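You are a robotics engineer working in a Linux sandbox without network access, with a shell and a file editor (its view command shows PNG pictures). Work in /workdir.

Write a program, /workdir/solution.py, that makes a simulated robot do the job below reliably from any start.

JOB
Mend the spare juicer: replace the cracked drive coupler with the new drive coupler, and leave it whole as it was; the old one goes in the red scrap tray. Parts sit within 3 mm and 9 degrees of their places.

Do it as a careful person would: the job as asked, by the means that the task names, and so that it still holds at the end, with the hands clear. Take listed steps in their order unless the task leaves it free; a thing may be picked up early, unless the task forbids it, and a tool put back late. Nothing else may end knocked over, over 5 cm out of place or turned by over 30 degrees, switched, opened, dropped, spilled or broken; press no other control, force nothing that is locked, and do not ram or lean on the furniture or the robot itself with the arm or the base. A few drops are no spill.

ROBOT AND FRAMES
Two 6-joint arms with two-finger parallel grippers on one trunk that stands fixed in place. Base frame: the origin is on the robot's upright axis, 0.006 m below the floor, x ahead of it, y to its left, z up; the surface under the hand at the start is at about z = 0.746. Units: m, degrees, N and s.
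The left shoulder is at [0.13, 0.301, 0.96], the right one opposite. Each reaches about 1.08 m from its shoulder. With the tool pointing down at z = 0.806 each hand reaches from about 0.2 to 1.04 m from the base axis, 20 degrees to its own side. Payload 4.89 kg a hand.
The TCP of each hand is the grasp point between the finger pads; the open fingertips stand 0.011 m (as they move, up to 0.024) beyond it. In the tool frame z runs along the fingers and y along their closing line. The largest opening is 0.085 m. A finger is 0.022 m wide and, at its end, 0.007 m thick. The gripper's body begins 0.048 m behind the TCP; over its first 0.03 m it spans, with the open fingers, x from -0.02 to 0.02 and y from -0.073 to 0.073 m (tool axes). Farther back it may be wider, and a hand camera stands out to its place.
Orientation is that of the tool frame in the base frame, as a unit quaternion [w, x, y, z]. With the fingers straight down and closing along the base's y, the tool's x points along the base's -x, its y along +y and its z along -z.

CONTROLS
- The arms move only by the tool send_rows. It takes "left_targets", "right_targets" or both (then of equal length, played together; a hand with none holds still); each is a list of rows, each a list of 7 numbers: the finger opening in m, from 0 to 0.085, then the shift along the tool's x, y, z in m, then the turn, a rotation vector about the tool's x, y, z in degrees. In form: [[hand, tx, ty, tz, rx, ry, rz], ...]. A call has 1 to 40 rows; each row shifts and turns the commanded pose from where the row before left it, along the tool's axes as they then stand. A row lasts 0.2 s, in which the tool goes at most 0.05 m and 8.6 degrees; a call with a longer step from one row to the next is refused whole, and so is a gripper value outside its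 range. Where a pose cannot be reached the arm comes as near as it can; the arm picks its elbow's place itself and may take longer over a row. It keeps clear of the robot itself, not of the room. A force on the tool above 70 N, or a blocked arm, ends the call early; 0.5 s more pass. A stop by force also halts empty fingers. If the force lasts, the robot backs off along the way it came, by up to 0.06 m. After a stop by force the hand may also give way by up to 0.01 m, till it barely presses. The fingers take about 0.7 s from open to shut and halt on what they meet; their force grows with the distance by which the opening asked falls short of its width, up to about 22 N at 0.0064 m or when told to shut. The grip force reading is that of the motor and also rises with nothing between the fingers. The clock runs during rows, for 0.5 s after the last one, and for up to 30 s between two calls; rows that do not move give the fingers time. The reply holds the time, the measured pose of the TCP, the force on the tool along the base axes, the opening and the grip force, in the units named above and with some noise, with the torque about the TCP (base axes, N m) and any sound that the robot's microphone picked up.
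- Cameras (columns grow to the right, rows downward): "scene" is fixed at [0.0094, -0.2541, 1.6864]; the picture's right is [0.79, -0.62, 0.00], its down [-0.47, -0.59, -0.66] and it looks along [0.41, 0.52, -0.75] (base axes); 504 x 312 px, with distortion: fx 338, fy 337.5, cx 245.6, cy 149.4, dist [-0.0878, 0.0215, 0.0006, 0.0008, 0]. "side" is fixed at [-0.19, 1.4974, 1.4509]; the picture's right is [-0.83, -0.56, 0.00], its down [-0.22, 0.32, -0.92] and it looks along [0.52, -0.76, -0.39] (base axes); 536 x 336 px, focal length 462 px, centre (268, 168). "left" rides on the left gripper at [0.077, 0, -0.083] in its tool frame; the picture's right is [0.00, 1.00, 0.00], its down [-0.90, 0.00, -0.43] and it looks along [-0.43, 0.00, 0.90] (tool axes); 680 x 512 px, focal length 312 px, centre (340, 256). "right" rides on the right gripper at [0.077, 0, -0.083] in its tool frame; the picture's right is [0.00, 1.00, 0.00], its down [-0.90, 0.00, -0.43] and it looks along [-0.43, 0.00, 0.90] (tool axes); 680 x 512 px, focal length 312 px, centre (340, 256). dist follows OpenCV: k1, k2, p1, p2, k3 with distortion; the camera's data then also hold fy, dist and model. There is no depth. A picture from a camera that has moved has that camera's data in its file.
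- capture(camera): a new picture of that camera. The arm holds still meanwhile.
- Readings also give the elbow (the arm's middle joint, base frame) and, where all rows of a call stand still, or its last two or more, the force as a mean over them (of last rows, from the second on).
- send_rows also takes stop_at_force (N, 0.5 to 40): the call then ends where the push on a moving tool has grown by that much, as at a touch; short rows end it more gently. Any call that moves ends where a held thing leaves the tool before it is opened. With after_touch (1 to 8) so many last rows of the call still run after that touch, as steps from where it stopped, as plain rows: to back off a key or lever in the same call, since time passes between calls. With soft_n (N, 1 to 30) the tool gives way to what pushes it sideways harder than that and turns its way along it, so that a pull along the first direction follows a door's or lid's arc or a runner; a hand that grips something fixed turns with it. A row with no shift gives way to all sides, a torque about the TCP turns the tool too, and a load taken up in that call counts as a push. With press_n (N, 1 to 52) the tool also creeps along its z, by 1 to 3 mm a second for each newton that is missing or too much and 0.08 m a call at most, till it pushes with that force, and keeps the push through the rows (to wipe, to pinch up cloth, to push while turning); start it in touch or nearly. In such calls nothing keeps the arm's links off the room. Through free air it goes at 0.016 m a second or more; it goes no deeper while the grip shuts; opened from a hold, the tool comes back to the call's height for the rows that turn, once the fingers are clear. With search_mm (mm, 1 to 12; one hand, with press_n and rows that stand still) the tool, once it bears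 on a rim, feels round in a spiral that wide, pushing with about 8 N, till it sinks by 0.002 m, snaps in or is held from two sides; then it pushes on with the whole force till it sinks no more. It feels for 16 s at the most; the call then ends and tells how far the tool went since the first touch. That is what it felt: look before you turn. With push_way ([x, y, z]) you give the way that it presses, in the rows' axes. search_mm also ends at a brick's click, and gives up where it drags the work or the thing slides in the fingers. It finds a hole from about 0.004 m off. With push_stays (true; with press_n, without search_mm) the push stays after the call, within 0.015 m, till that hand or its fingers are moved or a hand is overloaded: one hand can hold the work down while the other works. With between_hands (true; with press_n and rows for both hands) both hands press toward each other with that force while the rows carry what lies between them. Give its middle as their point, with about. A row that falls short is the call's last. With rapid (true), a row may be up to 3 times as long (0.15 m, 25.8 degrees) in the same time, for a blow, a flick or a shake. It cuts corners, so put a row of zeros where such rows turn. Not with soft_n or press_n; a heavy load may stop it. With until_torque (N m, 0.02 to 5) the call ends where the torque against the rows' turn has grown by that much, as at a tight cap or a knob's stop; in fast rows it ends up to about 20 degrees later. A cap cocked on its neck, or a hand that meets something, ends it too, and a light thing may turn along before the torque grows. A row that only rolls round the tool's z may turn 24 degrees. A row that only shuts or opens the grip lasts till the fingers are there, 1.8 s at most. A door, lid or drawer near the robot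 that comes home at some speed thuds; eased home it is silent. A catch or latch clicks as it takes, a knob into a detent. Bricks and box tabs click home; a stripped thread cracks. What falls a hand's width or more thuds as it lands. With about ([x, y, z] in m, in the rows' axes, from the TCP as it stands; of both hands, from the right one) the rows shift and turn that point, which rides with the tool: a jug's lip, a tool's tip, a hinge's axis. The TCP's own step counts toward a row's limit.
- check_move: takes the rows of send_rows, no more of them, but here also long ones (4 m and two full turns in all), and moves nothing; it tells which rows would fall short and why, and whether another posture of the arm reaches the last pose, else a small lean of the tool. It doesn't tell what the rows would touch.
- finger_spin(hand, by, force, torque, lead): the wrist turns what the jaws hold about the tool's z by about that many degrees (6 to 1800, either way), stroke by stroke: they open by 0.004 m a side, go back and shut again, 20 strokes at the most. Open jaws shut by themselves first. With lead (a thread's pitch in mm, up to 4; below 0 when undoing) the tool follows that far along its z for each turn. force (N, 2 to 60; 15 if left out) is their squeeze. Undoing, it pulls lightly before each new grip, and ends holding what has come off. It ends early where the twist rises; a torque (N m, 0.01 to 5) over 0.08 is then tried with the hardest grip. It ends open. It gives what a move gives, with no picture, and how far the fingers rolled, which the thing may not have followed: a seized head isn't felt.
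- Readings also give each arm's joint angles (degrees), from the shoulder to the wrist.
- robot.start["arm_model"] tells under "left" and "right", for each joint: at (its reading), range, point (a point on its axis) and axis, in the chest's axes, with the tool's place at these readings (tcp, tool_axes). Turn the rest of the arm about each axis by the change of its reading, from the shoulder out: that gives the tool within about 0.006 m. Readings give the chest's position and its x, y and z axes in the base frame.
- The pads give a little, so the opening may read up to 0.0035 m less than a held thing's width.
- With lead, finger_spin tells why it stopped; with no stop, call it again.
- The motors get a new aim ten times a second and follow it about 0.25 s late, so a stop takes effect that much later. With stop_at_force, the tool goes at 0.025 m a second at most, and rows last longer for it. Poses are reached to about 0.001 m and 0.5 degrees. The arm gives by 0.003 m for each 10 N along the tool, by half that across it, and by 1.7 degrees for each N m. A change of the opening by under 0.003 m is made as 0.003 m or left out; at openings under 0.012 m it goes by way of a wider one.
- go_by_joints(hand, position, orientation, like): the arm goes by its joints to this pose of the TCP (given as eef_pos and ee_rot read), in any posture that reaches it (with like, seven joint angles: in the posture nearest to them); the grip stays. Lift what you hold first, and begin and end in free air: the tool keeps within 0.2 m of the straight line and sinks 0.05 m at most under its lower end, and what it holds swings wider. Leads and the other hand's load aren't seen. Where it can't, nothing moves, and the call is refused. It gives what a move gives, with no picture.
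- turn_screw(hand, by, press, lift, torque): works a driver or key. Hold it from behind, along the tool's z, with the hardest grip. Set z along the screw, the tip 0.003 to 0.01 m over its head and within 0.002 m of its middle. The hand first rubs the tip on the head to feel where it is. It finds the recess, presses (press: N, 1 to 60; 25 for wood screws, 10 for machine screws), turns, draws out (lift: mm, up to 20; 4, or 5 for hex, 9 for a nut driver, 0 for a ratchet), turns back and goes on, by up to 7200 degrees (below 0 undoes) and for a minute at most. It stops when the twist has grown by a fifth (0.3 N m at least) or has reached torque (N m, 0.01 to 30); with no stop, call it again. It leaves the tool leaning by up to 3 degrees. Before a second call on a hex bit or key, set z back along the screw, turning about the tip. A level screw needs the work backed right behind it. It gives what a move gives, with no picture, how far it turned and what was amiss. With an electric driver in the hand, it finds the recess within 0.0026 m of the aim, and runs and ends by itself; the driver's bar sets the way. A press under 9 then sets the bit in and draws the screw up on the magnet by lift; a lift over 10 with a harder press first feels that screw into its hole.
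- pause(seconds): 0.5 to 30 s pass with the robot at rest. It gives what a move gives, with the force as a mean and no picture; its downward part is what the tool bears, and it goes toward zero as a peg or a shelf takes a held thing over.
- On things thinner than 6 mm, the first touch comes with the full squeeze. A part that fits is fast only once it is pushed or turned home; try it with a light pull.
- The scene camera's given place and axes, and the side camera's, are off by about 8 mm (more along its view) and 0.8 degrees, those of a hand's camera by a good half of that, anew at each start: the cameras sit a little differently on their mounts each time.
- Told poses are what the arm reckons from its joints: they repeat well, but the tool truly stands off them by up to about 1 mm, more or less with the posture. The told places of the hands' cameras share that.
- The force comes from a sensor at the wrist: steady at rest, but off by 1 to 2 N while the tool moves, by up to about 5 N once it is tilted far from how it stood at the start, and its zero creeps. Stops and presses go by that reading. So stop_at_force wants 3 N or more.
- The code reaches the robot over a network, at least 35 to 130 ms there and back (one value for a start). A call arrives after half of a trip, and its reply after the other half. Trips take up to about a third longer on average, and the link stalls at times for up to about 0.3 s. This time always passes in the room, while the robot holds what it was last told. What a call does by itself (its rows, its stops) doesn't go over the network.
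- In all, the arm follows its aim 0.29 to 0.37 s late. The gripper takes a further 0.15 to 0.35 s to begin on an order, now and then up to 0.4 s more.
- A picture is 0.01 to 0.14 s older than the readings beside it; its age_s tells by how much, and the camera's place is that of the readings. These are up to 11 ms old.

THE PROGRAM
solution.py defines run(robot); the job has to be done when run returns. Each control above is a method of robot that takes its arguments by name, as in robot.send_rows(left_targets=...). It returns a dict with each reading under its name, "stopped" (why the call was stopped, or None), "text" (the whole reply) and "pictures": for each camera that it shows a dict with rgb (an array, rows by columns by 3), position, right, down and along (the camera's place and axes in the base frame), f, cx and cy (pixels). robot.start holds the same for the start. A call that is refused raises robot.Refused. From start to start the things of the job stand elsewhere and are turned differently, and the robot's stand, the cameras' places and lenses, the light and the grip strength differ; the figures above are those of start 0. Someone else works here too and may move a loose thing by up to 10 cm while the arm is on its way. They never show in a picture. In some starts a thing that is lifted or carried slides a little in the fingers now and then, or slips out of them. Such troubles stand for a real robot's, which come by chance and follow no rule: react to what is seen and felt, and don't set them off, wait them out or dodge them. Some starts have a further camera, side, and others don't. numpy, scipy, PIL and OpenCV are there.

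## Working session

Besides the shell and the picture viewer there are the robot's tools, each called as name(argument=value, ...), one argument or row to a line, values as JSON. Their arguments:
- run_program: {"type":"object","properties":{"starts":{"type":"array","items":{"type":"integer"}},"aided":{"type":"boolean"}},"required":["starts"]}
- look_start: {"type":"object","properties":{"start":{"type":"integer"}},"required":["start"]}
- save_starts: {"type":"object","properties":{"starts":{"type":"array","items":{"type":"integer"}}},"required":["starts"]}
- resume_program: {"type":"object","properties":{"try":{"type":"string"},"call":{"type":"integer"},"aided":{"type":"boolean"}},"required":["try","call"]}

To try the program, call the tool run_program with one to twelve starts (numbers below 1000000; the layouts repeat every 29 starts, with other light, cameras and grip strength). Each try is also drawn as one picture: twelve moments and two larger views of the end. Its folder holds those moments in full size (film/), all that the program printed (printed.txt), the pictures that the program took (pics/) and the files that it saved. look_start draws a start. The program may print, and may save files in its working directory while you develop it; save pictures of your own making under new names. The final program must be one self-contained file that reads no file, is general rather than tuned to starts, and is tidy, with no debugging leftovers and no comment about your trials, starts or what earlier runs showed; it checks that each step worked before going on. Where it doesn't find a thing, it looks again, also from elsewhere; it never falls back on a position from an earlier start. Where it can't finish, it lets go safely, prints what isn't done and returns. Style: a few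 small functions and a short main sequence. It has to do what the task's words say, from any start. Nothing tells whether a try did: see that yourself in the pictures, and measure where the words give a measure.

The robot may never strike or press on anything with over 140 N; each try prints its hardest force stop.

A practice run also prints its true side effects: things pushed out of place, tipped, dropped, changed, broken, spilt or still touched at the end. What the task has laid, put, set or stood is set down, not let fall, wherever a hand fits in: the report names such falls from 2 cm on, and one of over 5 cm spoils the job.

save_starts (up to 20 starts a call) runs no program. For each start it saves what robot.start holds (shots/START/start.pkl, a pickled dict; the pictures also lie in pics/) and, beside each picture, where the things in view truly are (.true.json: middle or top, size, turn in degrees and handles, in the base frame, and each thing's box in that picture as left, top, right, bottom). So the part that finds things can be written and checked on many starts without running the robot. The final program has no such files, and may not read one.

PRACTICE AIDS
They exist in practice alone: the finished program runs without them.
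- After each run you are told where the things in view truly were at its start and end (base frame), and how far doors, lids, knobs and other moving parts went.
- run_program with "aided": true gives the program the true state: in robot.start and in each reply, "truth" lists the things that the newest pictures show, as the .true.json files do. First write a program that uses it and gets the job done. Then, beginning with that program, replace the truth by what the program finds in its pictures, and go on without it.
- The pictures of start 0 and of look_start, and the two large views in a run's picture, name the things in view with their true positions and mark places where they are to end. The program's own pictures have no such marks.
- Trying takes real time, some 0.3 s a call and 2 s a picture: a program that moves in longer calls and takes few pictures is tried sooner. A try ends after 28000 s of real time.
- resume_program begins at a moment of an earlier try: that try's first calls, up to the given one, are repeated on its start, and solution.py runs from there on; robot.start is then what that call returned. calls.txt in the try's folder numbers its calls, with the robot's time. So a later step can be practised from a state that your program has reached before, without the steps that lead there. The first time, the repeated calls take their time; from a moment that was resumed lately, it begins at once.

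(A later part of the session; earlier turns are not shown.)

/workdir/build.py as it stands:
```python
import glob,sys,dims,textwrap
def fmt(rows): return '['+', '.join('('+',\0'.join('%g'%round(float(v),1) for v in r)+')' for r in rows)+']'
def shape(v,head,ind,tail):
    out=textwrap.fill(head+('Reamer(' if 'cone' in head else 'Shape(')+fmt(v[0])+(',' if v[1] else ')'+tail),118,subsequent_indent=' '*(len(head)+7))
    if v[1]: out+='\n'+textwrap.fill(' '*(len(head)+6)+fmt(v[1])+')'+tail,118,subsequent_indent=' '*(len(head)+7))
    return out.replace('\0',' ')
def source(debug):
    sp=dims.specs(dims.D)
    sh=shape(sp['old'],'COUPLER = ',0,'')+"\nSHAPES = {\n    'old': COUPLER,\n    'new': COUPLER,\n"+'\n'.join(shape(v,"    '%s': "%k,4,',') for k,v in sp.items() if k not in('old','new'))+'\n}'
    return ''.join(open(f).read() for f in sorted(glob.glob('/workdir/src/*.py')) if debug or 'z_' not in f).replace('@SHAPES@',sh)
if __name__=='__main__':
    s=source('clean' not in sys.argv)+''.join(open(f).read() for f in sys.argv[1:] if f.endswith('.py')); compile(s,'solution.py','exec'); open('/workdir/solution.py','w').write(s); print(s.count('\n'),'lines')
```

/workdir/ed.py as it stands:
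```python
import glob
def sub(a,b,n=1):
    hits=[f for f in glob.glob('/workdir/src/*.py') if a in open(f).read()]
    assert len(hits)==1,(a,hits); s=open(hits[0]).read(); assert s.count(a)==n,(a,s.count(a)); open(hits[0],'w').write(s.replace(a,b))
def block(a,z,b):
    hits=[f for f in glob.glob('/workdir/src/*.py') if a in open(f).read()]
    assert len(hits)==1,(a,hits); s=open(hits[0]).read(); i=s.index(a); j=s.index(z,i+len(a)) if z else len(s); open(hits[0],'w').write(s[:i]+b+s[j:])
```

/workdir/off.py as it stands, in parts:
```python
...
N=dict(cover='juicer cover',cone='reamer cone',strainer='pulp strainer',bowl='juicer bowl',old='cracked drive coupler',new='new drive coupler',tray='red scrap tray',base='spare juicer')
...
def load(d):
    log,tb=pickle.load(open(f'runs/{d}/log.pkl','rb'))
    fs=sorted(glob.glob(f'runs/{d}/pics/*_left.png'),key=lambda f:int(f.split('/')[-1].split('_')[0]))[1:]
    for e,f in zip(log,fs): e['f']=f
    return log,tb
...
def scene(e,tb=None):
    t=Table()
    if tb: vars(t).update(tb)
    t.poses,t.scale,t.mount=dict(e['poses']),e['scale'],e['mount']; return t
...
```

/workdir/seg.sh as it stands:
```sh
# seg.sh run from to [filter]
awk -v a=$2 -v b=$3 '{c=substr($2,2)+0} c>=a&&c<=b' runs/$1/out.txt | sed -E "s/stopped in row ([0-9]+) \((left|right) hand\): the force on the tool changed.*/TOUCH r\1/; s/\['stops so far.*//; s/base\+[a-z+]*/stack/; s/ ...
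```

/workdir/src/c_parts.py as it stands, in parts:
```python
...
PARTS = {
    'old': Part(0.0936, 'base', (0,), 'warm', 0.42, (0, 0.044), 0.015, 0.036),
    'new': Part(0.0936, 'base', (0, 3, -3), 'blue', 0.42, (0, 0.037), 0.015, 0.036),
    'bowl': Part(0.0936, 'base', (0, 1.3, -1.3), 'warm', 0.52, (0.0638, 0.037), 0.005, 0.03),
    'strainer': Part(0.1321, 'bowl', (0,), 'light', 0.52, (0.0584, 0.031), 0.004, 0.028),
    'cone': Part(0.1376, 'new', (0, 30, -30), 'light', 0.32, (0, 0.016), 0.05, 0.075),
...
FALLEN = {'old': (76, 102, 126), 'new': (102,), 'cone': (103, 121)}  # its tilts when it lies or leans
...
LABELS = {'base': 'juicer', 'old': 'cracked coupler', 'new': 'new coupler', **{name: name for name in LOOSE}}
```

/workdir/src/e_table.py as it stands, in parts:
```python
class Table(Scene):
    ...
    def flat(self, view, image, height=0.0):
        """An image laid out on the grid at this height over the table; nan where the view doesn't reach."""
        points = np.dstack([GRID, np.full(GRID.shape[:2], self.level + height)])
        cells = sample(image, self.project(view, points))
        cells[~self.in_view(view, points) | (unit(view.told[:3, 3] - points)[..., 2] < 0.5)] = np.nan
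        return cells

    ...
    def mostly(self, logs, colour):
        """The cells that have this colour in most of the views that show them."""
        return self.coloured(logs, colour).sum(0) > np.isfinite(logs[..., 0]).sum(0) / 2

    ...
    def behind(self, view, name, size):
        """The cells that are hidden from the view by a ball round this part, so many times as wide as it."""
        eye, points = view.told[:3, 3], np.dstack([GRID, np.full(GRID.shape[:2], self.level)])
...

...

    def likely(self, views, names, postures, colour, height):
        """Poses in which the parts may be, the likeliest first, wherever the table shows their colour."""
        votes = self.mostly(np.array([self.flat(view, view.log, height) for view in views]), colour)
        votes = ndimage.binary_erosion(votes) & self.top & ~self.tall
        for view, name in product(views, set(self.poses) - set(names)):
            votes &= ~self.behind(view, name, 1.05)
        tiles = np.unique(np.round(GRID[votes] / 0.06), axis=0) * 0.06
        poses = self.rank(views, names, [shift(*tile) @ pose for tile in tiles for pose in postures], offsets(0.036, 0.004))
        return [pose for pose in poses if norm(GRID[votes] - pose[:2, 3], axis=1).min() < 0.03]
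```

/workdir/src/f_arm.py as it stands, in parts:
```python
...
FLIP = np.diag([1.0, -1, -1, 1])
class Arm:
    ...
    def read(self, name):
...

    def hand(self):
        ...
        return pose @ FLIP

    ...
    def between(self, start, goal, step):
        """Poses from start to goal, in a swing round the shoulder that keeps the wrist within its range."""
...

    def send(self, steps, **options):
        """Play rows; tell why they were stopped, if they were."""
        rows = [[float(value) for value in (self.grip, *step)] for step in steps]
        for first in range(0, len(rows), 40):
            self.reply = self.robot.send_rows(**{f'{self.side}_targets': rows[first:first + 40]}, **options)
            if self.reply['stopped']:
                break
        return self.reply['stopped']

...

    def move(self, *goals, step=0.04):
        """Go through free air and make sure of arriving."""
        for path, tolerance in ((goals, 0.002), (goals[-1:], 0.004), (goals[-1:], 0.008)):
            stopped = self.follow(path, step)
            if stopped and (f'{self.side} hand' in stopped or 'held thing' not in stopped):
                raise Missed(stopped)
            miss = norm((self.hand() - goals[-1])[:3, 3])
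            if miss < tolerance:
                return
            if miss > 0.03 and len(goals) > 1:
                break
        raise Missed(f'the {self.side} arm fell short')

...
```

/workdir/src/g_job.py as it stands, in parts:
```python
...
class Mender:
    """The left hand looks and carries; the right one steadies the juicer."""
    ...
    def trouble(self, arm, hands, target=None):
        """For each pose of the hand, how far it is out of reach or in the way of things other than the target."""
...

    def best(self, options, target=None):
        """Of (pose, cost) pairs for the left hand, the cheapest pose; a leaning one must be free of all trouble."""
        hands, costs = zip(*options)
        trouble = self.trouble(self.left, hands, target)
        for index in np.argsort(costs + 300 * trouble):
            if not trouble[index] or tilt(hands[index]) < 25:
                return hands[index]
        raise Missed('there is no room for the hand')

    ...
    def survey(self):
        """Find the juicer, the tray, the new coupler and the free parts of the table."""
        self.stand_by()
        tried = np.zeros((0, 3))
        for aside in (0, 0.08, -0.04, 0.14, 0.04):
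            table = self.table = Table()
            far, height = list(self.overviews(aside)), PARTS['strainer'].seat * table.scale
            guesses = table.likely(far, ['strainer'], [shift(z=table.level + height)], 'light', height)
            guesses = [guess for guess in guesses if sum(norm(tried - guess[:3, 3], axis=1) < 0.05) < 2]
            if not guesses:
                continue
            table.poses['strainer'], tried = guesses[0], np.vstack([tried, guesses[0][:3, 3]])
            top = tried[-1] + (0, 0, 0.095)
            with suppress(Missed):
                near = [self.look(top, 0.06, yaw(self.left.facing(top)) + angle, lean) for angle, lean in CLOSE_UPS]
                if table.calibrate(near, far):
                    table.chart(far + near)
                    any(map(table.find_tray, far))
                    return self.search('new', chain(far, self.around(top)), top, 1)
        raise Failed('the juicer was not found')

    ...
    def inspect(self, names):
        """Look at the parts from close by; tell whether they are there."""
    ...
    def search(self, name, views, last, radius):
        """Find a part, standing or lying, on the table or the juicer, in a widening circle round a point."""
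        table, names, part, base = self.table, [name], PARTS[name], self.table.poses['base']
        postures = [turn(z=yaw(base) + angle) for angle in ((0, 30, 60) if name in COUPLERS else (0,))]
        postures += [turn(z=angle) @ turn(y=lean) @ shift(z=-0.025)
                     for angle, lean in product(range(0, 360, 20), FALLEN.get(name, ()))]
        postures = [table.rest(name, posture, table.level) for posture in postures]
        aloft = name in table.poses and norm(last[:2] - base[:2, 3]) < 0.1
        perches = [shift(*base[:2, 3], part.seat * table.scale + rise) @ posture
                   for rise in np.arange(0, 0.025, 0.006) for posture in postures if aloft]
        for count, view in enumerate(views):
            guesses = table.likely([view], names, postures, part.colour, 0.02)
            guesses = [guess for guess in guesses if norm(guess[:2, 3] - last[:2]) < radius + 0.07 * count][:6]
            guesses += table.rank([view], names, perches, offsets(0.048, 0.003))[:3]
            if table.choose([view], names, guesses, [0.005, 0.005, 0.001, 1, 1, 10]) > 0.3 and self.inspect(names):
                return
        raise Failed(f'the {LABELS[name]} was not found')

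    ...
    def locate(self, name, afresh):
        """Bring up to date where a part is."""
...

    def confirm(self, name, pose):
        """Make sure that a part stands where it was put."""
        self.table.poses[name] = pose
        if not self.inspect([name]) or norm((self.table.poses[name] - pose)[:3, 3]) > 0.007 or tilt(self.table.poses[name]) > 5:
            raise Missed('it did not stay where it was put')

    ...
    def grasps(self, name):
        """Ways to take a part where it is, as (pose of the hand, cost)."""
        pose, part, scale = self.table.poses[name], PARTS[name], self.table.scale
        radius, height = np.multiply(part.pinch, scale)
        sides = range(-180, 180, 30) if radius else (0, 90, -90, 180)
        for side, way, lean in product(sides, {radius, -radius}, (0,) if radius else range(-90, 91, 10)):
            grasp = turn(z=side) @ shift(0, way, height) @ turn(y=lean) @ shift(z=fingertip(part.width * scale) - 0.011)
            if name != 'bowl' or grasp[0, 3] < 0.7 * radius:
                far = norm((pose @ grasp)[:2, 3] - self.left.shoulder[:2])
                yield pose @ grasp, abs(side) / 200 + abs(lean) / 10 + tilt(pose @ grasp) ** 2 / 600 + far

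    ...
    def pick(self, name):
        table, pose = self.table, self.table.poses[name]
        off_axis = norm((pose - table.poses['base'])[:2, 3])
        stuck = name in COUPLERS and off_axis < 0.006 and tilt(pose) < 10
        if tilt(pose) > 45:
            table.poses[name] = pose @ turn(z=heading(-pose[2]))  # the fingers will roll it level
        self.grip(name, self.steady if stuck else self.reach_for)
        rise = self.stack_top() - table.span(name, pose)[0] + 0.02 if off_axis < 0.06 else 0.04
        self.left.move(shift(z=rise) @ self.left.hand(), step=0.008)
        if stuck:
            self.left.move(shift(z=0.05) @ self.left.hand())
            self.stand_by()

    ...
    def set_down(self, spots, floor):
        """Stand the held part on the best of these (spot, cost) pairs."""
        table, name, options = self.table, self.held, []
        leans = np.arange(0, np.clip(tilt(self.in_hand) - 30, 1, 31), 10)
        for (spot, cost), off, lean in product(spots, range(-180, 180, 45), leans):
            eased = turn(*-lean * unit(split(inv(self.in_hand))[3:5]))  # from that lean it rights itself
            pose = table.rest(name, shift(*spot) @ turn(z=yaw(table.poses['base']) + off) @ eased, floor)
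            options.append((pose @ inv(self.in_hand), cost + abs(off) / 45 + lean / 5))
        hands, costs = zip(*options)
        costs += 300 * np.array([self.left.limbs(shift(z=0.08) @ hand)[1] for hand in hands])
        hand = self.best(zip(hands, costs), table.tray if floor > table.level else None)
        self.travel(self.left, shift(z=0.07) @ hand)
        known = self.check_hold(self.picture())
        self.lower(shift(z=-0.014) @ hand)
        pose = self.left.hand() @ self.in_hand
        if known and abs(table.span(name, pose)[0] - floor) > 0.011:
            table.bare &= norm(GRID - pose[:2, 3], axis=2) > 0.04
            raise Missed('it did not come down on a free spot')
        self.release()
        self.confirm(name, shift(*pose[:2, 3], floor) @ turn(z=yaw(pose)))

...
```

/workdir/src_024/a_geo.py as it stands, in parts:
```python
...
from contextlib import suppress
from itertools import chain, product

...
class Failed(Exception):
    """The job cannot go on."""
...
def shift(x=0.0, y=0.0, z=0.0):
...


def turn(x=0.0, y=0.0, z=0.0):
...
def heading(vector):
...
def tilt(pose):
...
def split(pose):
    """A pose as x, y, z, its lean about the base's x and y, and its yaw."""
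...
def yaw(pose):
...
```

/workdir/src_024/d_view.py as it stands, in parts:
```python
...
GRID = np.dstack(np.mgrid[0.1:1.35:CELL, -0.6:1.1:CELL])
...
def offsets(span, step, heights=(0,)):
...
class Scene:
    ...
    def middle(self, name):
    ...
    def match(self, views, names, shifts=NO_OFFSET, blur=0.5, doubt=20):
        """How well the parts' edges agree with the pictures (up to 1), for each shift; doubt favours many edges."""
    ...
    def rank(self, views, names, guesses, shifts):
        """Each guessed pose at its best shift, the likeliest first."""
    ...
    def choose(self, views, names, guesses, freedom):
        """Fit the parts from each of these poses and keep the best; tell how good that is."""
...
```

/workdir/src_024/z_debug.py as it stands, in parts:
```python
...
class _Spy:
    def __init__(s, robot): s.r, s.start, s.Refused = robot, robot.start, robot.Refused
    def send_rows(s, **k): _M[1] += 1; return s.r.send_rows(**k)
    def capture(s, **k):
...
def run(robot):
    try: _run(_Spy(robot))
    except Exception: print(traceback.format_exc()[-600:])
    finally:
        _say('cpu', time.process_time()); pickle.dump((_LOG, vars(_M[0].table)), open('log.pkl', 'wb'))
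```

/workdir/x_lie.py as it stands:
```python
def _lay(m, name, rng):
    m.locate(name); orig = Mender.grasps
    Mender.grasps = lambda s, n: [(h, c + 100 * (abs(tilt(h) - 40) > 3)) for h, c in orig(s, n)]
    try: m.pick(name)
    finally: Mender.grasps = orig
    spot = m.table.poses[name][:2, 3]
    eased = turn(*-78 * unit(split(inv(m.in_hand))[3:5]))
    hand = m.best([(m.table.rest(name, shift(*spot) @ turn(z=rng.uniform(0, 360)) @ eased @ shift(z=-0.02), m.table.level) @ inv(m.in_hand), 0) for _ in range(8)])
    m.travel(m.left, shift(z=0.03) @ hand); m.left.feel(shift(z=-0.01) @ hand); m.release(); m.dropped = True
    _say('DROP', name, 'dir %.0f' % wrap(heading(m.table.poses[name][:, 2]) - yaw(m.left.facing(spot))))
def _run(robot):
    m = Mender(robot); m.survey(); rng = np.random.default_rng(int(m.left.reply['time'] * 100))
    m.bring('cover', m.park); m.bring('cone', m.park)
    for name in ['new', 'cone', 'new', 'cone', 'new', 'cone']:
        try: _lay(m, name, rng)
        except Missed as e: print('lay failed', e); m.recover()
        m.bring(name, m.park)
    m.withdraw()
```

View /workdir/pics/m.png

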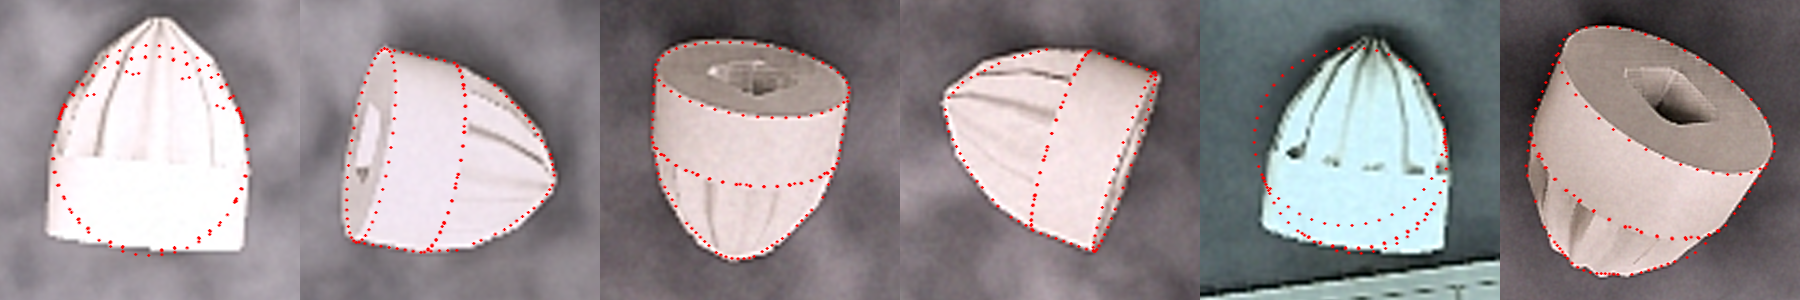

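```bash
cd /workdir && cat > e13.py <<'EOF'
from ed import *
sub("from itertools import chain, product", "from itertools import chain, pairwise, product")
block("        votes = self.mostly(np.array([self.flat(view, view.log, height)", "        tiles = np.unique", """        logs = np.array([self.flat(view, view.log, height) for view in views])
        for (view, cells), name in product(zip(views, logs), set(self.poses) - set(names)):
            cells[self.behind(view, name, 1.05)] = np.nan
        votes = ndimage.binary_erosion(self.mostly(logs, colour)) & self.top & ~self.tall
""")
block("        for count, view in enumerate(views):", "        raise Failed(f'the {LABELS[name]} was not found')", """        for count, pair in enumerate(pairwise(views)):
            guesses = table.likely(pair, names, postures, part.colour, 0.02)
            guesses = [guess for guess in guesses if norm(guess[:2, 3] - last[:2]) < radius + 0.1 * count][:10]
            guesses += table.rank(pair, names, perches, offsets(0.048, 0.003))[:5]
            if table.choose(pair, names, guesses, [0.005, 0.005, 0.001, 2, 2, 10]) > 0.3 and self.inspect(names):
                return
""")
sub("product(range(0, 360, 20), FALLEN", "product(range(0, 360, 15), FALLEN")
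EOF
python3 e13.py; python3 --version
cat > t32.py <<'EOF'
from off import *
import sys,time
name=sys.argv[1]
for a in sys.argv[2:]:
    run,*idx=a.split(':'); log,tb=load(run)
    for ij in idx:
        es=[log[int(i)] for i in ij.split(',')]; e=es[-1]; t=e['truth'][N[name]]
        T=scene(e,tb); vs=[view(x) for x in es]
        m=Mender.__new__(Mender); m.table=T; out=[]
        m.inspect=lambda names: True
        t0=time.time()
        try: m.search(name,vs,e['hand'][:3,3],0.14)
        except Failed: out.append('FAILED')
        print(run,ij,'score %.2f'%T.match(vs,[name])[0],np.round(1e3*(T.middle(name)-t['centre'])),'tilt %d/%d'%(tilt(T.poses[name]),t['tilt']),'dir %d'%heading(T.poses[name][:,2]),out,'%.0fs'%(time.time()-t0))
EOF
python3 t32.py cone 026_start26:22,24:30,32 026_start19:25,27:27,28 026_start22:25,27:36,38 026_start25:27,29:36,38 024_start19:19,21;  python3 t32.py new 026_start25:19,21 024_start22:57,58:58,60
```

```text
Python 3.13.15
026_start26 22,24 score 0.62 [ 0.  1. -1.] tilt 122/121 dir 92 [] 3s
026_start26 30,32 score 0.59 [ 0.  2. -0.] tilt 122/120 dir 89 [] 3s
026_start19 25,27 score 0.55 [ 0.  1. -0.] tilt 123/121 dir 94 [] 8s
026_start19 27,28 score 0.53 [ 0.  1. -0.] tilt 123/121 dir 94 [] 5s
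026_start22 25,27 score 0.56 [-1. -0.  1.] tilt 123/121 dir 136 [] 6s
026_start22 36,38 score 0.42 [-3.  2. -1.] tilt 125/103 dir 142 [] 5s
026_start25 27,29 score 0.53 [ 1. -0.  0.] tilt 122/121 dir -51 [] 3s
026_start25 36,38 score 0.49 [1. 0. 2.] tilt 102/103 dir -49 [] 3s
024_start19 19,21 score 0.37 [14.  8.  1.] tilt 127/121 dir 46 [] 17s
026_start25 19,21 score 0.69 [-0. -1.  1.] tilt 99/100 dir 92 [] 1s
024_start22 57,58 score 0.45 [ 1. -2.  7.] tilt 104/117 dir 148 [] 6s
024_start22 58,60 score 0.39 [ 2. -1.  5.] tilt 106/117 dir 148 [] 5s
```

```bash
cd /workdir && cat > e14.py <<'EOF'
from ed import *
sub("def likely(self, views, names, postures, colour, height):", "def likely(self, views, names, postures, height, where=True):")
sub("self.mostly(logs, colour)) & self.top & ~self.tall", "self.mostly(logs, PARTS[names[0]].colour)) & self.top & ~self.tall & where")
sub("[shift(z=table.level + height)], 'light', height)", "[shift(z=table.level + height)], height)")
sub("""            guesses = table.likely(pair, names, postures, part.colour, 0.02)
            guesses = [guess for guess in guesses if norm(guess[:2, 3] - last[:2]) < radius + 0.1 * count][:10]
""", """            circle = norm(GRID - last[:2], axis=2) < radius + 0.1 * count
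            guesses = table.likely(pair, names, postures, 0.02, circle)[:10]
""")
EOF
python3 e14.py; sed -i "s/m.locate(name); orig/m.locate(name, False); orig/; s/; m.dropped = True//; s/^        m.bring(name, m.park)/        m.locate(name, True); m.bring(name, m.park)/" x_lie.py; sed -i "s/except Exception: print(traceback.format_exc()\[-600:\])/except Failed as e: print('FAILED', e)\n    except Exception: print(traceback.format_exc()[-500:])/" src/z_debug.py; python3 build.py x_lie.py; python3 t32.py cone 024_start19:19,21:21,22
```

```text
1145 lines
024_start19 19,21 score 0.37 [14.  8.  1.] tilt 127/121 dir 46 [] 4s
024_start19 21,22 score 0.48 [-2.  1.  2.] tilt 122/121 dir 163 [] 3s
```

run_program(
  starts=[19,22,27,28],
  aided=true,
)

```text
start 19: the program ran to its end; ended at 881 s after 339 calls; force stops 0; side effects: none; picture: runs/027_start19/film.png
truly, at the start (base frame, m): spare juicer middle [0.535, 0.198, 0.81], turned -109.0 degrees; new drive coupler middle [0.546, 0.464, 0.782], turned 30.0 degrees; juicer bowl middle [0.52, 0.204, 0.88], turned -109.0 degrees; pulp strainer middle [0.535, 0.198, 0.91], turned -109.0 degrees; reamer cone middle [0.535, 0.198, 0.928], turned -109.0 degrees; juicer cover middle [0.535, 0.198, 0.952], turned -109.0 degrees; scrap tray top [0.485, -0.195, 0.751], turned -82.0 degrees; spare juicer leaflet middle [0.752, 0.494, 0.89], turned -89.0 degrees; red scrap tray middle [0.485, -0.195, 0.762], turned -82.0 degrees
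truly, at the end (base frame, m): spare juicer middle [0.535, 0.198, 0.81], turned -109.0 degrees; new drive coupler middle [0.426, 0.032, 0.782], turned 2.0 degrees; juicer bowl middle [0.52, 0.204, 0.88], turned -109.0 degrees; pulp strainer middle [0.535, 0.198, 0.91], turned -109.0 degrees; reamer cone middle [0.424, 0.327, 0.771], turned 144.0 degrees; juicer cover middle [0.669, -0.001, 0.786], turned -109.0 degrees; cracked drive coupler middle [0.535, 0.198, 0.885], turned -109.0 degrees; scrap tray top [0.485, -0.195, 0.751], turned -82.0 degrees; spare juicer leaflet middle [0.752, 0.494, 0.89], turned -89.0 degrees
cone: it did not stay where it was put; trying again
lay failed the left arm fell short
cone: the left arm fell short; trying again
cone: the left arm fell short; trying again
cone: the left arm fell short; trying again
cone: the left arm fell short; trying again
cone: the left arm fell short; trying again
FAILED the cone could not be put in its place

start 22: the program ran to its end; ended at 544 s after 207 calls; force stops 0; side effects: sj coupler on the floor; picture: runs/027_start22/film.png
truly, at the start (base frame, m): spare juicer middle [0.709, 0.129, 0.794], turned -124.0 degrees; new drive coupler middle [0.654, 0.304, 0.767], turned -29.0 degrees; juicer bowl middle [0.696, 0.138, 0.862], turned -124.0 degrees; pulp strainer middle [0.709, 0.129, 0.892], turned -124.0 degrees; reamer cone middle [0.709, 0.129, 0.909], turned -124.0 degrees; juicer cover middle [0.709, 0.129, 0.932], turned -124.0 degrees; scrap tray top [0.453, -0.138, 0.737], turned -103.0 degrees; red scrap tray middle [0.453, -0.138, 0.748], turned -103.0 degrees
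truly, at the end (base frame, m): spare juicer middle [0.709, 0.129, 0.794], turned -124.0 degrees; new drive coupler middle [0.055, 0.568, 0.009], turned 156.0 degrees; juicer bowl middle [0.696, 0.138, 0.862], turned -124.0 degrees; pulp strainer middle [0.709, 0.129, 0.892], turned -124.0 degrees; reamer cone middle [0.52, 0.12, 0.762], turned 56.0 degrees; juicer cover middle [0.73, 0.45, 0.771], turned -122.0 degrees; cracked drive coupler middle [0.709, 0.129, 0.867], turned -124.0 degrees; scrap tray top [0.453, -0.138, 0.737], turned -103.0 degrees
new coupler: it did not stay where it was put; trying again
cone: it did not stay where it was put; trying again
new coupler: stopped in row 10 (left hand): the held thing left the tool; the commanded pose is now the measured one; trying again
FAILED the new coupler was not found

start 27: the program ran to its end; ended at 920 s after 364 calls; force stops 0; side effects: none; picture: runs/027_start27/film.png
truly, at the start (base frame, m): spare juicer middle [0.688, 0.168, 0.803], turned -34.0 degrees; new drive coupler middle [0.48, 0.325, 0.777], turned 177.0 degrees; juicer bowl middle [0.679, 0.156, 0.868], turned -34.0 degrees; pulp strainer middle [0.688, 0.168, 0.897], turned -34.0 degrees; reamer cone middle [0.688, 0.168, 0.913], turned -34.0 degrees; juicer cover middle [0.688, 0.168, 0.935], turned -34.0 degrees; scrap tray top [0.629, -0.169, 0.749], turned -76.0 degrees; red scrap tray middle [0.629, -0.169, 0.761], turned -76.0 degrees
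truly, at the end (base frame, m): spare juicer middle [0.688, 0.168, 0.803], turned -34.0 degrees; new drive coupler middle [0.488, 0.208, 0.777], turned -54.0 degrees; juicer bowl middle [0.679, 0.156, 0.868], turned -34.0 degrees; pulp strainer middle [0.687, 0.168, 0.897], turned -34.0 degrees; reamer cone middle [0.489, 0.449, 0.772], turned -125.0 degrees; juicer cover middle [0.64, 0.388, 0.781], turned -138.0 degrees; cracked drive coupler middle [0.687, 0.168, 0.873], turned -34.0 degrees; scrap tray top [0.629, -0.169, 0.749], turned -76.0 degrees
cover: stopped in row 7 (left hand): the held thing left the tool; the commanded pose is now the measured one; trying again
new coupler: it did not stay where it was put; trying again
cone: it did not stay where it was put; trying again
cone: it did not stay where it was put; trying again
cone: it did not stay where it was put; trying again

start 28: the program ran to its end; ended at 604 s after 229 calls; force stops 0; side effects: sj reamer is still touched; picture: runs/027_start28/film.png
truly, at the start (base frame, m): spare juicer middle [0.759, 0.17, 0.811], turned -149.0 degrees; new drive coupler middle [0.811, 0.325, 0.784], turned -30.0 degrees; juicer bowl middle [0.751, 0.183, 0.879], turned -149.0 degrees; pulp strainer middle [0.759, 0.17, 0.909], turned -149.0 degrees; reamer cone middle [0.759, 0.17, 0.925], turned -149.0 degrees; juicer cover middle [0.759, 0.17, 0.948], turned -149.0 degrees; scrap tray top [0.49, -0.138, 0.753], turned -125.0 degrees; red scrap tray middle [0.49, -0.138, 0.764], turned -125.0 degrees
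truly, at the end (base frame, m): spare juicer middle [0.759, 0.17, 0.811], turned -149.0 degrees; new drive coupler middle [0.55, 0.031, 0.784], turned -59.0 degrees; juicer bowl middle [0.751, 0.183, 0.879], turned -149.0 degrees; pulp strainer middle [0.759, 0.17, 0.909], turned -149.0 degrees; reamer cone middle [0.751, 0.401, 1.206], turned -105.0 degrees; juicer cover middle [0.67, -0.029, 0.788], turned -149.0 degrees; cracked drive coupler middle [0.759, 0.17, 0.884], turned -149.0 degrees; scrap tray top [0.49, -0.138, 0.753], turned -125.0 degrees
new coupler: the left arm fell short; trying again
new coupler: the left arm fell short; trying again
lay failed there is no room for the hand
FAILED the cone was not found
```

```bash
cd /workdir && python3 rep.py 027; for s in 19 22 27; do grep -B1 -E "> recover" runs/027_start$s/out.txt | grep "rec [TF]" | cut -c1-100; done
```

```text
19 DROP new dir -21 <sea new c59> DROP cone dir -50 <sea con c92> <rec Non c114> <sea con c117> DROP new dir 108 <sea new c149> <sea con c174> DROP cone dir -70 <sea con c190> DROP new dir 146 <sea new c224> <rec Non c258> <sea con c261> <rec Non c276> <sea con c279> <rec Non c288> <sea con c291> <rec Non c304> <sea con c307> <rec Non c320> <sea con c323> # 
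22 DROP new dir -30 <sea new c60> <rec Non c83> <sea new c88> DROP cone dir 33 <sea con c116> <rec Non c136> <sea con c139> DROP new dir 78 <sea new c171> <rec new c187> c188['heard: thud'] <sea new c193> # 
27 c27['heard: thud'] <rec cov c27> <sea cov c31> DROP new dir -66 <sea new c81> <rec Non c103> <sea new c108> DROP cone dir 108 <sea con c136> <rec Non c158> <sea con c161> DROP new dir 90 <sea new c193> DROP cone dir 115 <sea con c225> <rec Non c247> <sea con c250> DROP new dir 105 <sea new c283> DROP cone dir 88 <sea con c315> <rec Non c335> <sea con c338> # 
28 DROP new dir -65 <sea new c60> <rec Non c84> <sea new c90> DROP cone dir 39 <sea con c120> DROP new dir -79 <sea new c154> <rec Non c177> <sea new c182> T44 <rec con c206> <sea con c209> # 
316 c114    rec True ERR cone [-0.5  0.4  1.1] yaw 30.4 tilt 0.0/0
240 c83    rec True ERR new [ 0.2 -0.1  0.9] yaw 2.4 tilt 0.0/0
371 c136    rec True ERR cone [ 0.4 -0.3  0.9] yaw -0.1 tilt 0.0/0
287 c103    rec True ERR new [0.1 0.9 0.9] yaw -4.1 tilt 0.0/0
415 c158    rec True ERR cone [-0.   0.   1.3] yaw -30.4 tilt 0.0/0
632 c247    rec True ERR cone [0.2 0.2 1.1] yaw 30.1 tilt 0.0/0
838 c335    rec False ERR cone [ 3.4 10.1  5.3] yaw 33.4 tilt 0.0/103
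911 c360    rec True ERR cone [0.1 0.  1.3] yaw 0.4 tilt 0.0/0
```

```bash
cd /workdir && ./seg.sh 027_start22 179 188 | cut -c1-120; echo; ./seg.sh 027_start19 266 276 '^c[0-9]+ (l|>|rec)' | cut -c1-100; echo; ./seg.sh 027_start28 76 84 '^c[0-9]+ (l|>|rec|hold)'| cut -c1-100; echo; ./seg.sh 027_start27 325 335 | cut -c1-120
```

```text
c179 fit p54 stack 0.76 [708.8 128.8 734.2 -0. 0. 145.5] ERR base [-0.2 -0.2 1.1] yaw -0.5 tilt 0.0/0
c179 rec True ERR base [-0.2 -0.2 1.1] yaw -0.5 tilt 0.0/0
c180 l 15 [542.7 215.9 820.9 -0.3 -0.2 -148.6] F [-0.1 -0.8 0.1] o 85.2 0.0 
c181 fit p55 new 0.67 [560.7 241.8 755. 80.8 -60.5 -148.3] ERR new [-0.2 -0.8 -0.4] yaw 0.7 tilt 100.9/100
c181 rec True ERR new [-0.3 -0.9 -0.3] yaw 1.0 tilt 101.0/100
c181 > pick ('new',)
c181 > grip ('new',)
c181 TROUBLE 0
c182 l 10 [523.8 192.6 806.7 16.9 -12.4 -126.6] F [0.7 -0.5 0.7] o 36.4 0.0 
c183 l 15 [535.3 207.1 759.1 16.9 -12.4 -126.6] F [0.6 0.4 0.1] o 36.4 0.1 
c183 felt left [0.6 0. -0.4]
c184 l 1 [535.3 206.6 760. 16.9 -12.6 -126.6] F [2. 1.2 2.6] o 20.4 50.4 
c185 l 8 [534.7 206.9 799.1 16.9 -12.5 -126.6] F [0.6 -0.7 -0.9] o 20.4 50.1 
c186 fit p56 new 0.24 [568.5 247.4 796.5 80.9 -60. -126.6] ERR new [7.7 4.7 2.2] yaw 22.4 tilt 100.8/100
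c186 hold [-38.7 -0.6 -20.2 0.2 79.8 -0.2]
c186 > park new
c187 l 27 [535. 141.7 855.5 18.8 11.7 -160.3] F [0.3 0.6 -0.5] o 0.0 40.1 stopped in row 10 (left hand): the held thing 
c187 > recover new
c188 l 8 [535. 141.6 855.6 18.8 11.8 -160.2] F [0.4 0.7 -0.4] o 0.0 40.5 ['heard: thud']

c266 l 28 [427. 341.5 856.2 -0. 0.2 94.9] F [0.6 -0.3 0.3] o 85.1 0.0 
c267 rec False ERR cone [2.9 14.9 -0.4] yaw 40.7 tilt 129.3/103
c268 l 10 [421. 356.2 1048.2 -0. -0.2 70. ] F [0.9 -0.5 -0.3] o 85.1 0.0 
c270 l 23 [416.6 328.3 851.7 -2.2 -7.7 -164.1] F [0.4 -0.5 0.2] o 85.1 0.0 
c271 rec True ERR cone [-1.7 -0.7 0.4] yaw -23.3 tilt 103.3/103
c271 > locate ('cone',)
c272 l 8 [410.4 328.9 848.7 -4. -15.1 -149.5] F [0.8 -0.6 0.5] o 85.1 0.1 
c273 rec True ERR cone [-1.4 -0.6 -0. ] yaw -24.0 tilt 103.6/103
c273 > pick ('cone',)
c273 > grip ('cone',)
c274 l 10 [405.4 324.9 846.3 2.1 -25. -154.7] F [0.2 -0.2 0.7] o 75.2 0.1 
c275 l 7 [405.4 324.9 846.4 2.1 -25. -154.7] F [0.3 -0.2 0.7] o 75.2 0.1 
c276 l 7 [405.4 324.9 846.4 2.1 -25. -154.7] F [-0.1 -0.2 0.8] o 75.2 0.0 
c276 > recover None

c76 l 3 [801.7 354.6 817.2 -32.1 -10.9 108.9] F [-0.6 0.5 0.7] o 16.0 45.9 
c77 hold [-35.2 0.2 -27.4 0.4 69.4 -0.1]
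c77 > park new
c78 l 29 [375.2 -210.6 869.8 14.4 57.4 165.7] F [-1.2 1. 0.8] o 16.0 46.1 
c79 hold [-33.3 -0. -28.3 0.4 67.3 -0.1]
c80 l 24 [376. -210.5 799.8 14.7 57.6 166. ] F [-1.3 0.5 1.5] o 16.0 46.1 TOUCH r20
c81 l 1 [375.9 -210.5 799.8 14.7 57.6 166. ] F [-1.9 0.4 1.3] o 35.6 0.0 
c82 l 7 [407.5 -218. 819.6 14.5 57.3 166. ] F [-0.6 1.1 0.6] o 35.6 0.1 
c83 l 4 [409. -217.2 820.8 14.3 57.3 166.1] F [-1.4 0.8 0.2] o 35.6 0.1 
c84 l 3 [408.8 -217. 821.9 14.3 57.3 166.1] F [-0.7 1.3 0.5] o 35.6 0.0 
c84 > recover None

c325 l 15 [569. 31.4 776.4 -0.1 -0. -135.1] F [-0.1 0.7 0.5] o 75.1 0.0 
c325 felt left [0.1 -0.6 0.5]
c326 l 1 [569. 31.4 776.4 -0.1 -0. -135.1] F [-0.2 0.4 0.3] o 51.6 23.2 
c327 l 8 [568.6 31.6 815.9 -0.1 -0. -135.1] F [-0.4 1. -0.9] o 51.6 23.2 
c328 fit p97 cone 0.15 [568.8 30.3 792.6 2.5 0.6 -142.9] ERR cone [6.1 6.1 13.3] yaw 24.1 tilt 2.6/103
c328 hold [-0.4 -0.5 -26.1 -0.1 0. -0.2]
c328 > park cone
c329 l 6 [580.3 29.6 842.4 -0.1 -0.2 -124.5] F [-0.2 1. -0.6] o 51.6 22.6 
c330 fit p98 cone 0.12 [581.4 27.8 818.3 0.9 -0.1 -114.9] ERR cone [4.3 7.4 13.1] yaw 41.1 tilt 0.9/103
c330 hold [-0.4 -0.5 -26.1 -0.1 0. -0.2]
c331 l 24 [580.5 29.6 776.2 -0.1 -0.2 -124.5] F [0. 0.7 0.6] o 51.6 22.6 TOUCH r19
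c331 felt left [0.3 0.1 18.6]
c332 l 1 [580.5 29.5 776.1 -0.1 -0.2 -124.5] F [-0.3 1.1 0.6] o 75.1 0.0 
c333 l 7 [580.7 29.4 826.5 -0.1 -0.2 -124.5] F [0.1 1.4 -0.9] o 75.1 0.0 
c333 > confirm ('cone',)
c334 l 5 [579.5 29.8 845.7 0.5 0.1 -124.5] F [-0.3 0.4 -0.7] o 85.2 0.0 
c335 fit p99 cone 0.27 [581.6 28.2 743.9 -0. 0. -126.9] ERR cone [4.6 8.2 3.7] yaw 31.1 tilt 0.0/103
c335 rec False ERR cone [3.4 10.1 5.3] yaw 33.4 tilt 0.0/103
c335 > recover None
```

```bash
cd /workdir && for d in runs/026_* runs/027_* runs/024_* runs/017_*; do awk '/rec True ERR (new|old)/{y=$(NF-2); t=$NF} /> grip \(.(new|old)/{g=1} g&&/ l 1 /{match($0,/o [0-9.]+/); split(t,a,"/"); if(a[2]>45) printf "%s(%s) ", substr($0,RSTART+2,RLENGTH-2), t; g=0}' $d/out.txt; done; echo; grep -h -A12 "DROP new" runs/027_start22/out.txt | grep -E "fit p" | cut -c1-130; ./seg.sh 027_start22 171 178 "fit" 
```

```text
21.3(101.2/100) 20.8(101.0/100) 16.1(100.9/100) 21.3(100.9/100) 16.3(104.4/104) 21.3(101.1/100) 20.8(101.1/100) 20.4(101.0/100) 19.9(101.5/100) 19.9(101.3/100) 19.9(101.2/100) 16.0(104.4/104) 20.8(100.7/100) 16.4(103.6/117) 
184 c60    fit p18 base+old+bowl+strainer 0.76 [708.9 128.7 734.2  -0.    0.  145.5] ERR base [-0.1 -0.3  1.1] yaw -0.5 tilt 0.0/0
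192 c64    fit p20 new 0.68 [654.9 291.7 756.4 -68.6 -73.6 128.9] ERR new [-0.5 -1.6  1.1] yaw 15.9 tilt 100.6/100
199 c66    fit p21 new 0.61 [655.5 293.4 755.4 -68.6 -73.6 117.2] ERR new [0.2 0.1 0.1] yaw 4.2 tilt 100.6/100
459 c171    fit p50 base+old+bowl+strainer 0.75 [708.7 128.5 734.2  -0.    0.  145.5] ERR base [-0.3 -0.5  1.1] yaw -0.5 tilt 0.0/
468 c175    fit p52 new 0.64 [ 560.5  242.   756.8   81.3  -60.6 -146.5] ERR new [-0.4 -0.7  1. ] yaw 2.5 tilt 101.4/100
473 c177    fit p53 new 0.66 [ 560.5  241.7  755.6   81.3  -60.6 -148.1] ERR new [-0.4 -0.9 -0.2] yaw 0.9 tilt 101.4/100
c171 fit p50 stack 0.75 [708.7 128.5 734.2 -0. 0. 145.5] ERR base [-0.3 -0.5 1.1] yaw -0.5 tilt 0.0/0
c175 fit p52 new 0.64 [560.5 242. 756.8 81.3 -60.6 -146.5] ERR new [-0.4 -0.7 1. ] yaw 2.5 tilt 101.4/100
c177 fit p53 new 0.66 [560.5 241.7 755.6 81.3 -60.6 -148.1] ERR new [-0.4 -0.9 -0.2] yaw 0.9 tilt 101.4/100
```

```bash
cd /workdir && cat > e15.py <<'EOF'
from ed import *
sub("""        if tilt(pose) > 45:
            table.poses[name] = pose @ turn(z=heading(-pose[2]))  # the fingers will roll it level
""", "")
sub("""        radius, height = np.multiply(part.pinch, scale)
""", """        if tilt(pose) > 45:
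            pose = pose @ turn(z=heading(-pose[2]))  # close level, however it has rolled
        radius, height = np.multiply(part.pinch, scale)
""")
block("    def send(self, steps, **options):", "    def move(self", '''    def steps(self, path):
        """The shifts and turns that lead the tool from each pose of the hand to the next."""
        moves = [inv(a @ FLIP) @ b @ FLIP for a, b in pairwise(path)]
        return [[*move[:3, 3], *Rotation.from_matrix(move[:3, :3]).as_rotvec(degrees=True)] for move in moves]

    def targets(self, steps):
        return {f'{self.side}_targets': [[float(value) for value in (self.grip, *step)] for step in steps]}

    def reaches(self, goal):
        """Ask the robot whether the hand can get to goal from above, and back off from it."""
        way = self.between(self.hand(), shift(z=0.07) @ goal, 0.05)[::-3][::-1]
        steps = self.steps([self.hand(), *way, goal, goal @ shift(z=0.05)])
        return 'fall short' not in self.robot.check_move(**self.targets(steps))['text']

    def send(self, steps, **options):
        """Play rows; tell why they were stopped, if they were."""
        for first in range(0, len(steps), 40):
            self.reply = self.robot.send_rows(**self.targets(steps[first:first + 40]), **options)
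            if self.reply['stopped']:
                break
        return self.reply['stopped']

    def follow(self, goals, step, **options):
        path = [self.hand()]
        for goal in goals:
            path += self.between(path[-1], goal, step)
        return self.send(self.steps(path + 2 * path[-1:]), **options)

''')
sub("""            if not trouble[index] or tilt(hands[index]) < 25:
                return hands[index]
""", """            lean = tilt(hands[index])
            if lean < 7 or (lean < 25 or not trouble[index]) and self.left.reaches(hands[index]):
                return hands[index]
""")
sub("    def confirm(self, name, pose):", "    def confirm(self, name, pose, within=0.007):")
sub("""        if not self.inspect([name]) or norm((self.table.poses[name] - pose)[:3, 3]) > 0.007 or tilt(self.table.poses[name]) > 5:
""", """        there, found = self.inspect([name]), self.table.poses[name]
        if not there or norm((found - pose)[:3, 3]) > within or tilt(found) > 5:
""")
sub("self.confirm(name, shift(*pose[:2, 3], floor) @ turn(z=yaw(pose)))", "self.confirm(name, shift(*pose[:2, 3], floor) @ turn(z=yaw(pose)), within=0.03)")
EOF
python3 e15.py; sed -i 's/    def send_rows(s, \*\*k): _M\[1\] += 1; return s.r.send_rows(\*\*k)/&\n    def check_move(s, **k):\n        _M[1] += 1; r = s.r.check_move(**k)\n        if "short" in r["text"]: _say("   NOREACH", r["text"][r["text"].find("(") + 1:][:60])\n        return r/' src/z_debug.py
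python3 - <<'EOF'
s=open('/workdir/x_lie.py').read()
s=s.replace("m.locate(name, True); m.bring","m.held or m.locate(name, True); m.bring").replace("for _ in range(8)])","for _ in range(16)])")
open('/workdir/x_lie.py','w').write(s)
EOF
python3 build.py x_lie.py
```

```text
1163 lines
```

run_program(
  starts=[19,25,26,28],
  aided=true,
)

```text
start 19: the program ran to its end; ended at 371 s after 184 calls; force stops 0; side effects: none; picture: runs/028_start19/film.png
truly, at the start (base frame, m): spare juicer middle [0.535, 0.198, 0.81], turned -109.0 degrees; new drive coupler middle [0.546, 0.464, 0.782], turned 30.0 degrees; juicer bowl middle [0.52, 0.204, 0.88], turned -109.0 degrees; pulp strainer middle [0.535, 0.198, 0.91], turned -109.0 degrees; reamer cone middle [0.535, 0.198, 0.928], turned -109.0 degrees; juicer cover middle [0.535, 0.198, 0.952], turned -109.0 degrees; scrap tray top [0.485, -0.195, 0.751], turned -82.0 degrees; spare juicer leaflet middle [0.752, 0.494, 0.89], turned -89.0 degrees; red scrap tray middle [0.485, -0.195, 0.762], turned -82.0 degrees
truly, at the end (base frame, m): spare juicer middle [0.535, 0.198, 0.81], turned -109.0 degrees; new drive coupler middle [0.433, 0.029, 0.782], turned -114.0 degrees; juicer bowl middle [0.52, 0.204, 0.88], turned -109.0 degrees; pulp strainer middle [0.535, 0.198, 0.91], turned -109.0 degrees; reamer cone middle [0.413, 0.346, 0.771], turned 46.0 degrees; juicer cover middle [0.67, -0.031, 0.786], turned -109.0 degrees; cracked drive coupler middle [0.535, 0.198, 0.885], turned -109.0 degrees; scrap tray top [0.485, -0.195, 0.751], turned -82.0 degrees; spare juicer leaflet middle [0.752, 0.494, 0.89], turned -89.0 degrees
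cone: there is no room for the hand; trying again
cone: there is no room for the hand; trying again
cone: there is no room for the hand; trying again
cone: there is no room for the hand; trying again
cone: there is no room for the hand; trying again
FAILED the cone could not be put in its place

start 25: the program ran to its end; ended at 390 s after 165 calls; force stops 0; side effects: none; picture: runs/028_start25/film.png
truly, at the start (base frame, m): spare juicer middle [0.537, 0.245, 0.791], turned -113.0 degrees; new drive coupler middle [0.366, 0.442, 0.765], turned -32.0 degrees; juicer bowl middle [0.523, 0.251, 0.858], turned -113.0 degrees; pulp strainer middle [0.537, 0.245, 0.887], turned -113.0 degrees; reamer cone middle [0.537, 0.245, 0.904], turned -113.0 degrees; juicer cover middle [0.537, 0.245, 0.927], turned -113.0 degrees; scrap tray top [0.344, -0.103, 0.735], turned -89.0 degrees; spare juicer leaflet middle [0.768, 0.498, 0.872], turned -84.0 degrees; red scrap tray middle [0.344, -0.103, 0.745], turned -89.0 degrees
truly, at the end (base frame, m): spare juicer middle [0.537, 0.245, 0.791], turned -113.0 degrees; new drive coupler middle [0.462, 0.032, 0.765], turned -135.0 degrees; juicer bowl middle [0.523, 0.251, 0.858], turned -113.0 degrees; pulp strainer middle [0.537, 0.245, 0.887], turned -113.0 degrees; reamer cone middle [0.378, 0.141, 0.754], turned 44.0 degrees; juicer cover middle [0.671, 0.06, 0.769], turned -113.0 degrees; cracked drive coupler middle [0.537, 0.245, 0.863], turned -113.0 degrees; scrap tray top [0.344, -0.103, 0.735], turned -89.0 degrees; red scrap tray middle [0.344, -0.103, 0.745], turned -89.0 degrees
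cone: there is no room for the hand; trying again
cone: there is no room for the hand; trying again
cone: there is no room for the hand; trying again
cone: there is no room for the hand; trying again
cone: there is no room for the hand; trying again
FAILED the cone could not be put in its place

start 26: the simulator could not run this start; take another

start 28: the program ran to its end; ended at 573 s after 230 calls; force stops 0; side effects: none; picture: runs/028_start28/film.png
truly, at the start (base frame, m): spare juicer middle [0.759, 0.17, 0.811], turned -149.0 degrees; new drive coupler middle [0.811, 0.325, 0.784], turned -30.0 degrees; juicer bowl middle [0.751, 0.183, 0.879], turned -149.0 degrees; pulp strainer middle [0.759, 0.17, 0.909], turned -149.0 degrees; reamer cone middle [0.759, 0.17, 0.925], turned -149.0 degrees; juicer cover middle [0.759, 0.17, 0.948], turned -149.0 degrees; scrap tray top [0.49, -0.138, 0.753], turned -125.0 degrees; red scrap tray middle [0.49, -0.138, 0.764], turned -125.0 degrees
truly, at the end (base frame, m): spare juicer middle [0.759, 0.17, 0.811], turned -149.0 degrees; new drive coupler middle [0.379, -0.212, 0.784], turned -15.0 degrees; juicer bowl middle [0.751, 0.183, 0.879], turned -149.0 degrees; pulp strainer middle [0.759, 0.17, 0.909], turned -149.0 degrees; reamer cone middle [0.543, 0.024, 0.772], turned 29.0 degrees; juicer cover middle [0.671, -0.028, 0.788], turned -149.0 degrees; cracked drive coupler middle [0.759, 0.17, 0.884], turned -149.0 degrees; scrap tray top [0.49, -0.138, 0.753], turned -125.0 degrees; red scrap tray middle [0.49, -0.138, 0.764], turned -125.0 degrees
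lay failed stopped in row 15 (left hand): the held thing left the tool; the commanded pose is now the measured one
lay failed stopped in row 21 (left hand): the held thing left the tool; the commanded pose is now the measured one
cone: there is no room for the hand; trying again
cone: there is no room for the hand; trying again
cone: there is no room for the hand; trying again
cone: there is no room for the hand; trying again
cone: there is no room for the hand; trying again
FAILED the cone could not be put in its place
```

```bash
cd /workdir && ls -d runs/028*; python3 rep.py 028 2>&1 | tail -4 | cut -c1-300; for s in 19 25 28; do grep NOREACH runs/028_start$s/out.txt | awk '{$1=$2="";print}' | cut -c1-45 | sort | uniq -c;  grep -B3 "> pick ('cone" runs/028_start$s/out.txt | grep fit | tail -1 | cut -c1-130; done; grep -B4 "held thing" runs/028_start28/out.txt | cut -c1-110
```

```text
runs/028_start19
runs/028_start25
runs/028_start28
19 DROP new dir -1 <sea new c64> DROP cone dir 44 <sea con c103> <rec Non c117> <sea con c120> <rec Non c133> <sea con c136> <rec Non c149> <sea con c152> <rec Non c165> <sea con c168> # 
25 DROP new dir -101 <sea new c62> DROP cone dir -4 <sea con c98> <rec Non c110> <sea con c113> <rec Non c123> <sea con c126> <rec Non c136> <sea con c139> <rec Non c149> <sea con c152> # 
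28 <rec new c57> <sea new c63> DROP cone dir 31 <sea con c103> <rec new c139> <sea new c145> DROP cone dir 55 <sea con c183> <rec Non c191> <sea con c194> <rec Non c200> <sea con c203> <rec Non c209> <sea con c212> <rec Non c218> <sea con c221> # 
      2   NOREACH row 11: the arm would meet the robo
     10   NOREACH row 12: the arm would meet the robo
      7   NOREACH row 13: the arm would meet the robo
      9   NOREACH row 4: the arm would meet the robot
      6   NOREACH row 5: the arm would meet the robot
364 c174    fit p43 cone 0.36 [ 432.3  357.5  791.3   63.7 -106.1 -139. ] ERR cone [-1.9 -1.2  3.7] yaw -5.0 tilt 123.7/121
      3   NOREACH row 10: the arm would meet the robo
      3   NOREACH row 11: the arm would meet the robo
      4   NOREACH row 12: the arm would meet the robo
      2   NOREACH row 2: the arm would meet the robot
      2   NOREACH row 3: the arm would meet the robot
      5   NOREACH row 4: the arm would meet the robot
      1   NOREACH row 5: the arm would meet the robot
383 c158    fit p43 cone 0.44 [392.7 126.2 775.2 -86.2 -87.6 147.6] ERR cone [-2.4  2.   5.8] yaw 13.6 tilt 122.8/121
      1   NOREACH row 13: joint 3 at its end (1 is at
567 c227    fit p64 cone 0.45 [ 565.    24.2  791.6    2.8 -122.5  169.8] ERR cone [-2.5 -0.4  4. ] yaw -39.2 tilt 122.5/120
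146 c53       l 15 [804.1 327.7 799.2 -21.  -33.8 147.6] F [0.9 0.4 1.1] o 36.0 0.0  
146 c53    felt left [ 0.1 -0.6 -0.4]
147 c54       l 1 [804.  327.7 799.3 -21.5 -34.1 147.8] F [1.1 0.  1.2] o 16.0 45.8  
149 c55       l 8 [804.  328.1 838.9 -21.5 -34.1 147.7] F [ 0.1 -0.6  0.7] o 16.0 46.2  
153 c57       l 25 [ 814.3  340.6  827.5  -29.5   -4.1 -149.3] F [-0.9  0.7  0.1] o 0.0 36.9 stopped in row 15
--
341 c135       l 15 [ 415.2 -258.9  800.   -39.9   -0.8   91.3] F [-1.1  1.4  1.4] o 35.6 0.1  
341 c135    felt left [ 0.1 -0.6 -0.7]
342 c136       l 1 [ 415.2 -258.9  800.   -39.9   -0.8   91.3] F [-1.3  1.6  1.3] o 16.0 45.8  
345 c137       l 8 [ 415.1 -258.9  839.8  -39.9   -0.8   91.3] F [-1.   0.8  0.9] o 16.0 45.9  
349 c139       l 24 [ 441.  -268.4  821.2    2.7   36.6  172.1] F [-1.7  1.8  0.9] o 0.0 37.1 stopped in row 2
```

```bash
cd /workdir && cat > e16.py <<'EOF'
from ed import *
sub("(lean < 25 or not trouble[index])", "(lean < 25 or trouble[index] < 0.01)")
sub("a leaning one must be free of all trouble.", "a leaning one has to be free and in reach.")
sub("range(-90, 91, 10)", "range(-120, 121, 10)")
sub("abs(side) / 200 + abs(lean) / 10 + tilt(pose @ grasp) ** 2 / 600 + far", "abs(side) / 200 + (lean / 36) ** 2 + tilt(pose @ grasp) ** 2 / 600 + far")
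sub("np.arange(0, np.clip(tilt(self.in_hand) - 30, 1, 31), 10)", "np.arange(0, max(1, tilt(self.in_hand) - 30), 10)")
EOF
python3 e16.py; python3 - <<'EOF'
import numpy as np
for T in (8,14,20,101,103,121):
    print(T, sorted((round((L/36)**2+(T-L)**2/600,2),L) for L in range(0,121,10))[:4])
EOF
```

```text
8 [(0.08, 10), (0.11, 0), (0.55, 20), (1.5, 30)]
14 [(0.1, 10), (0.33, 0), (0.37, 20), (1.12, 30)]
20 [(0.24, 10), (0.31, 20), (0.67, 0), (0.86, 30)]
101 [(5.38, 70), (5.58, 60), (5.67, 80), (6.26, 50)]
103 [(5.6, 70), (5.82, 80), (5.86, 60), (6.53, 90)]
121 [(7.74, 80), (7.85, 90), (8.12, 70), (8.45, 100)]
```

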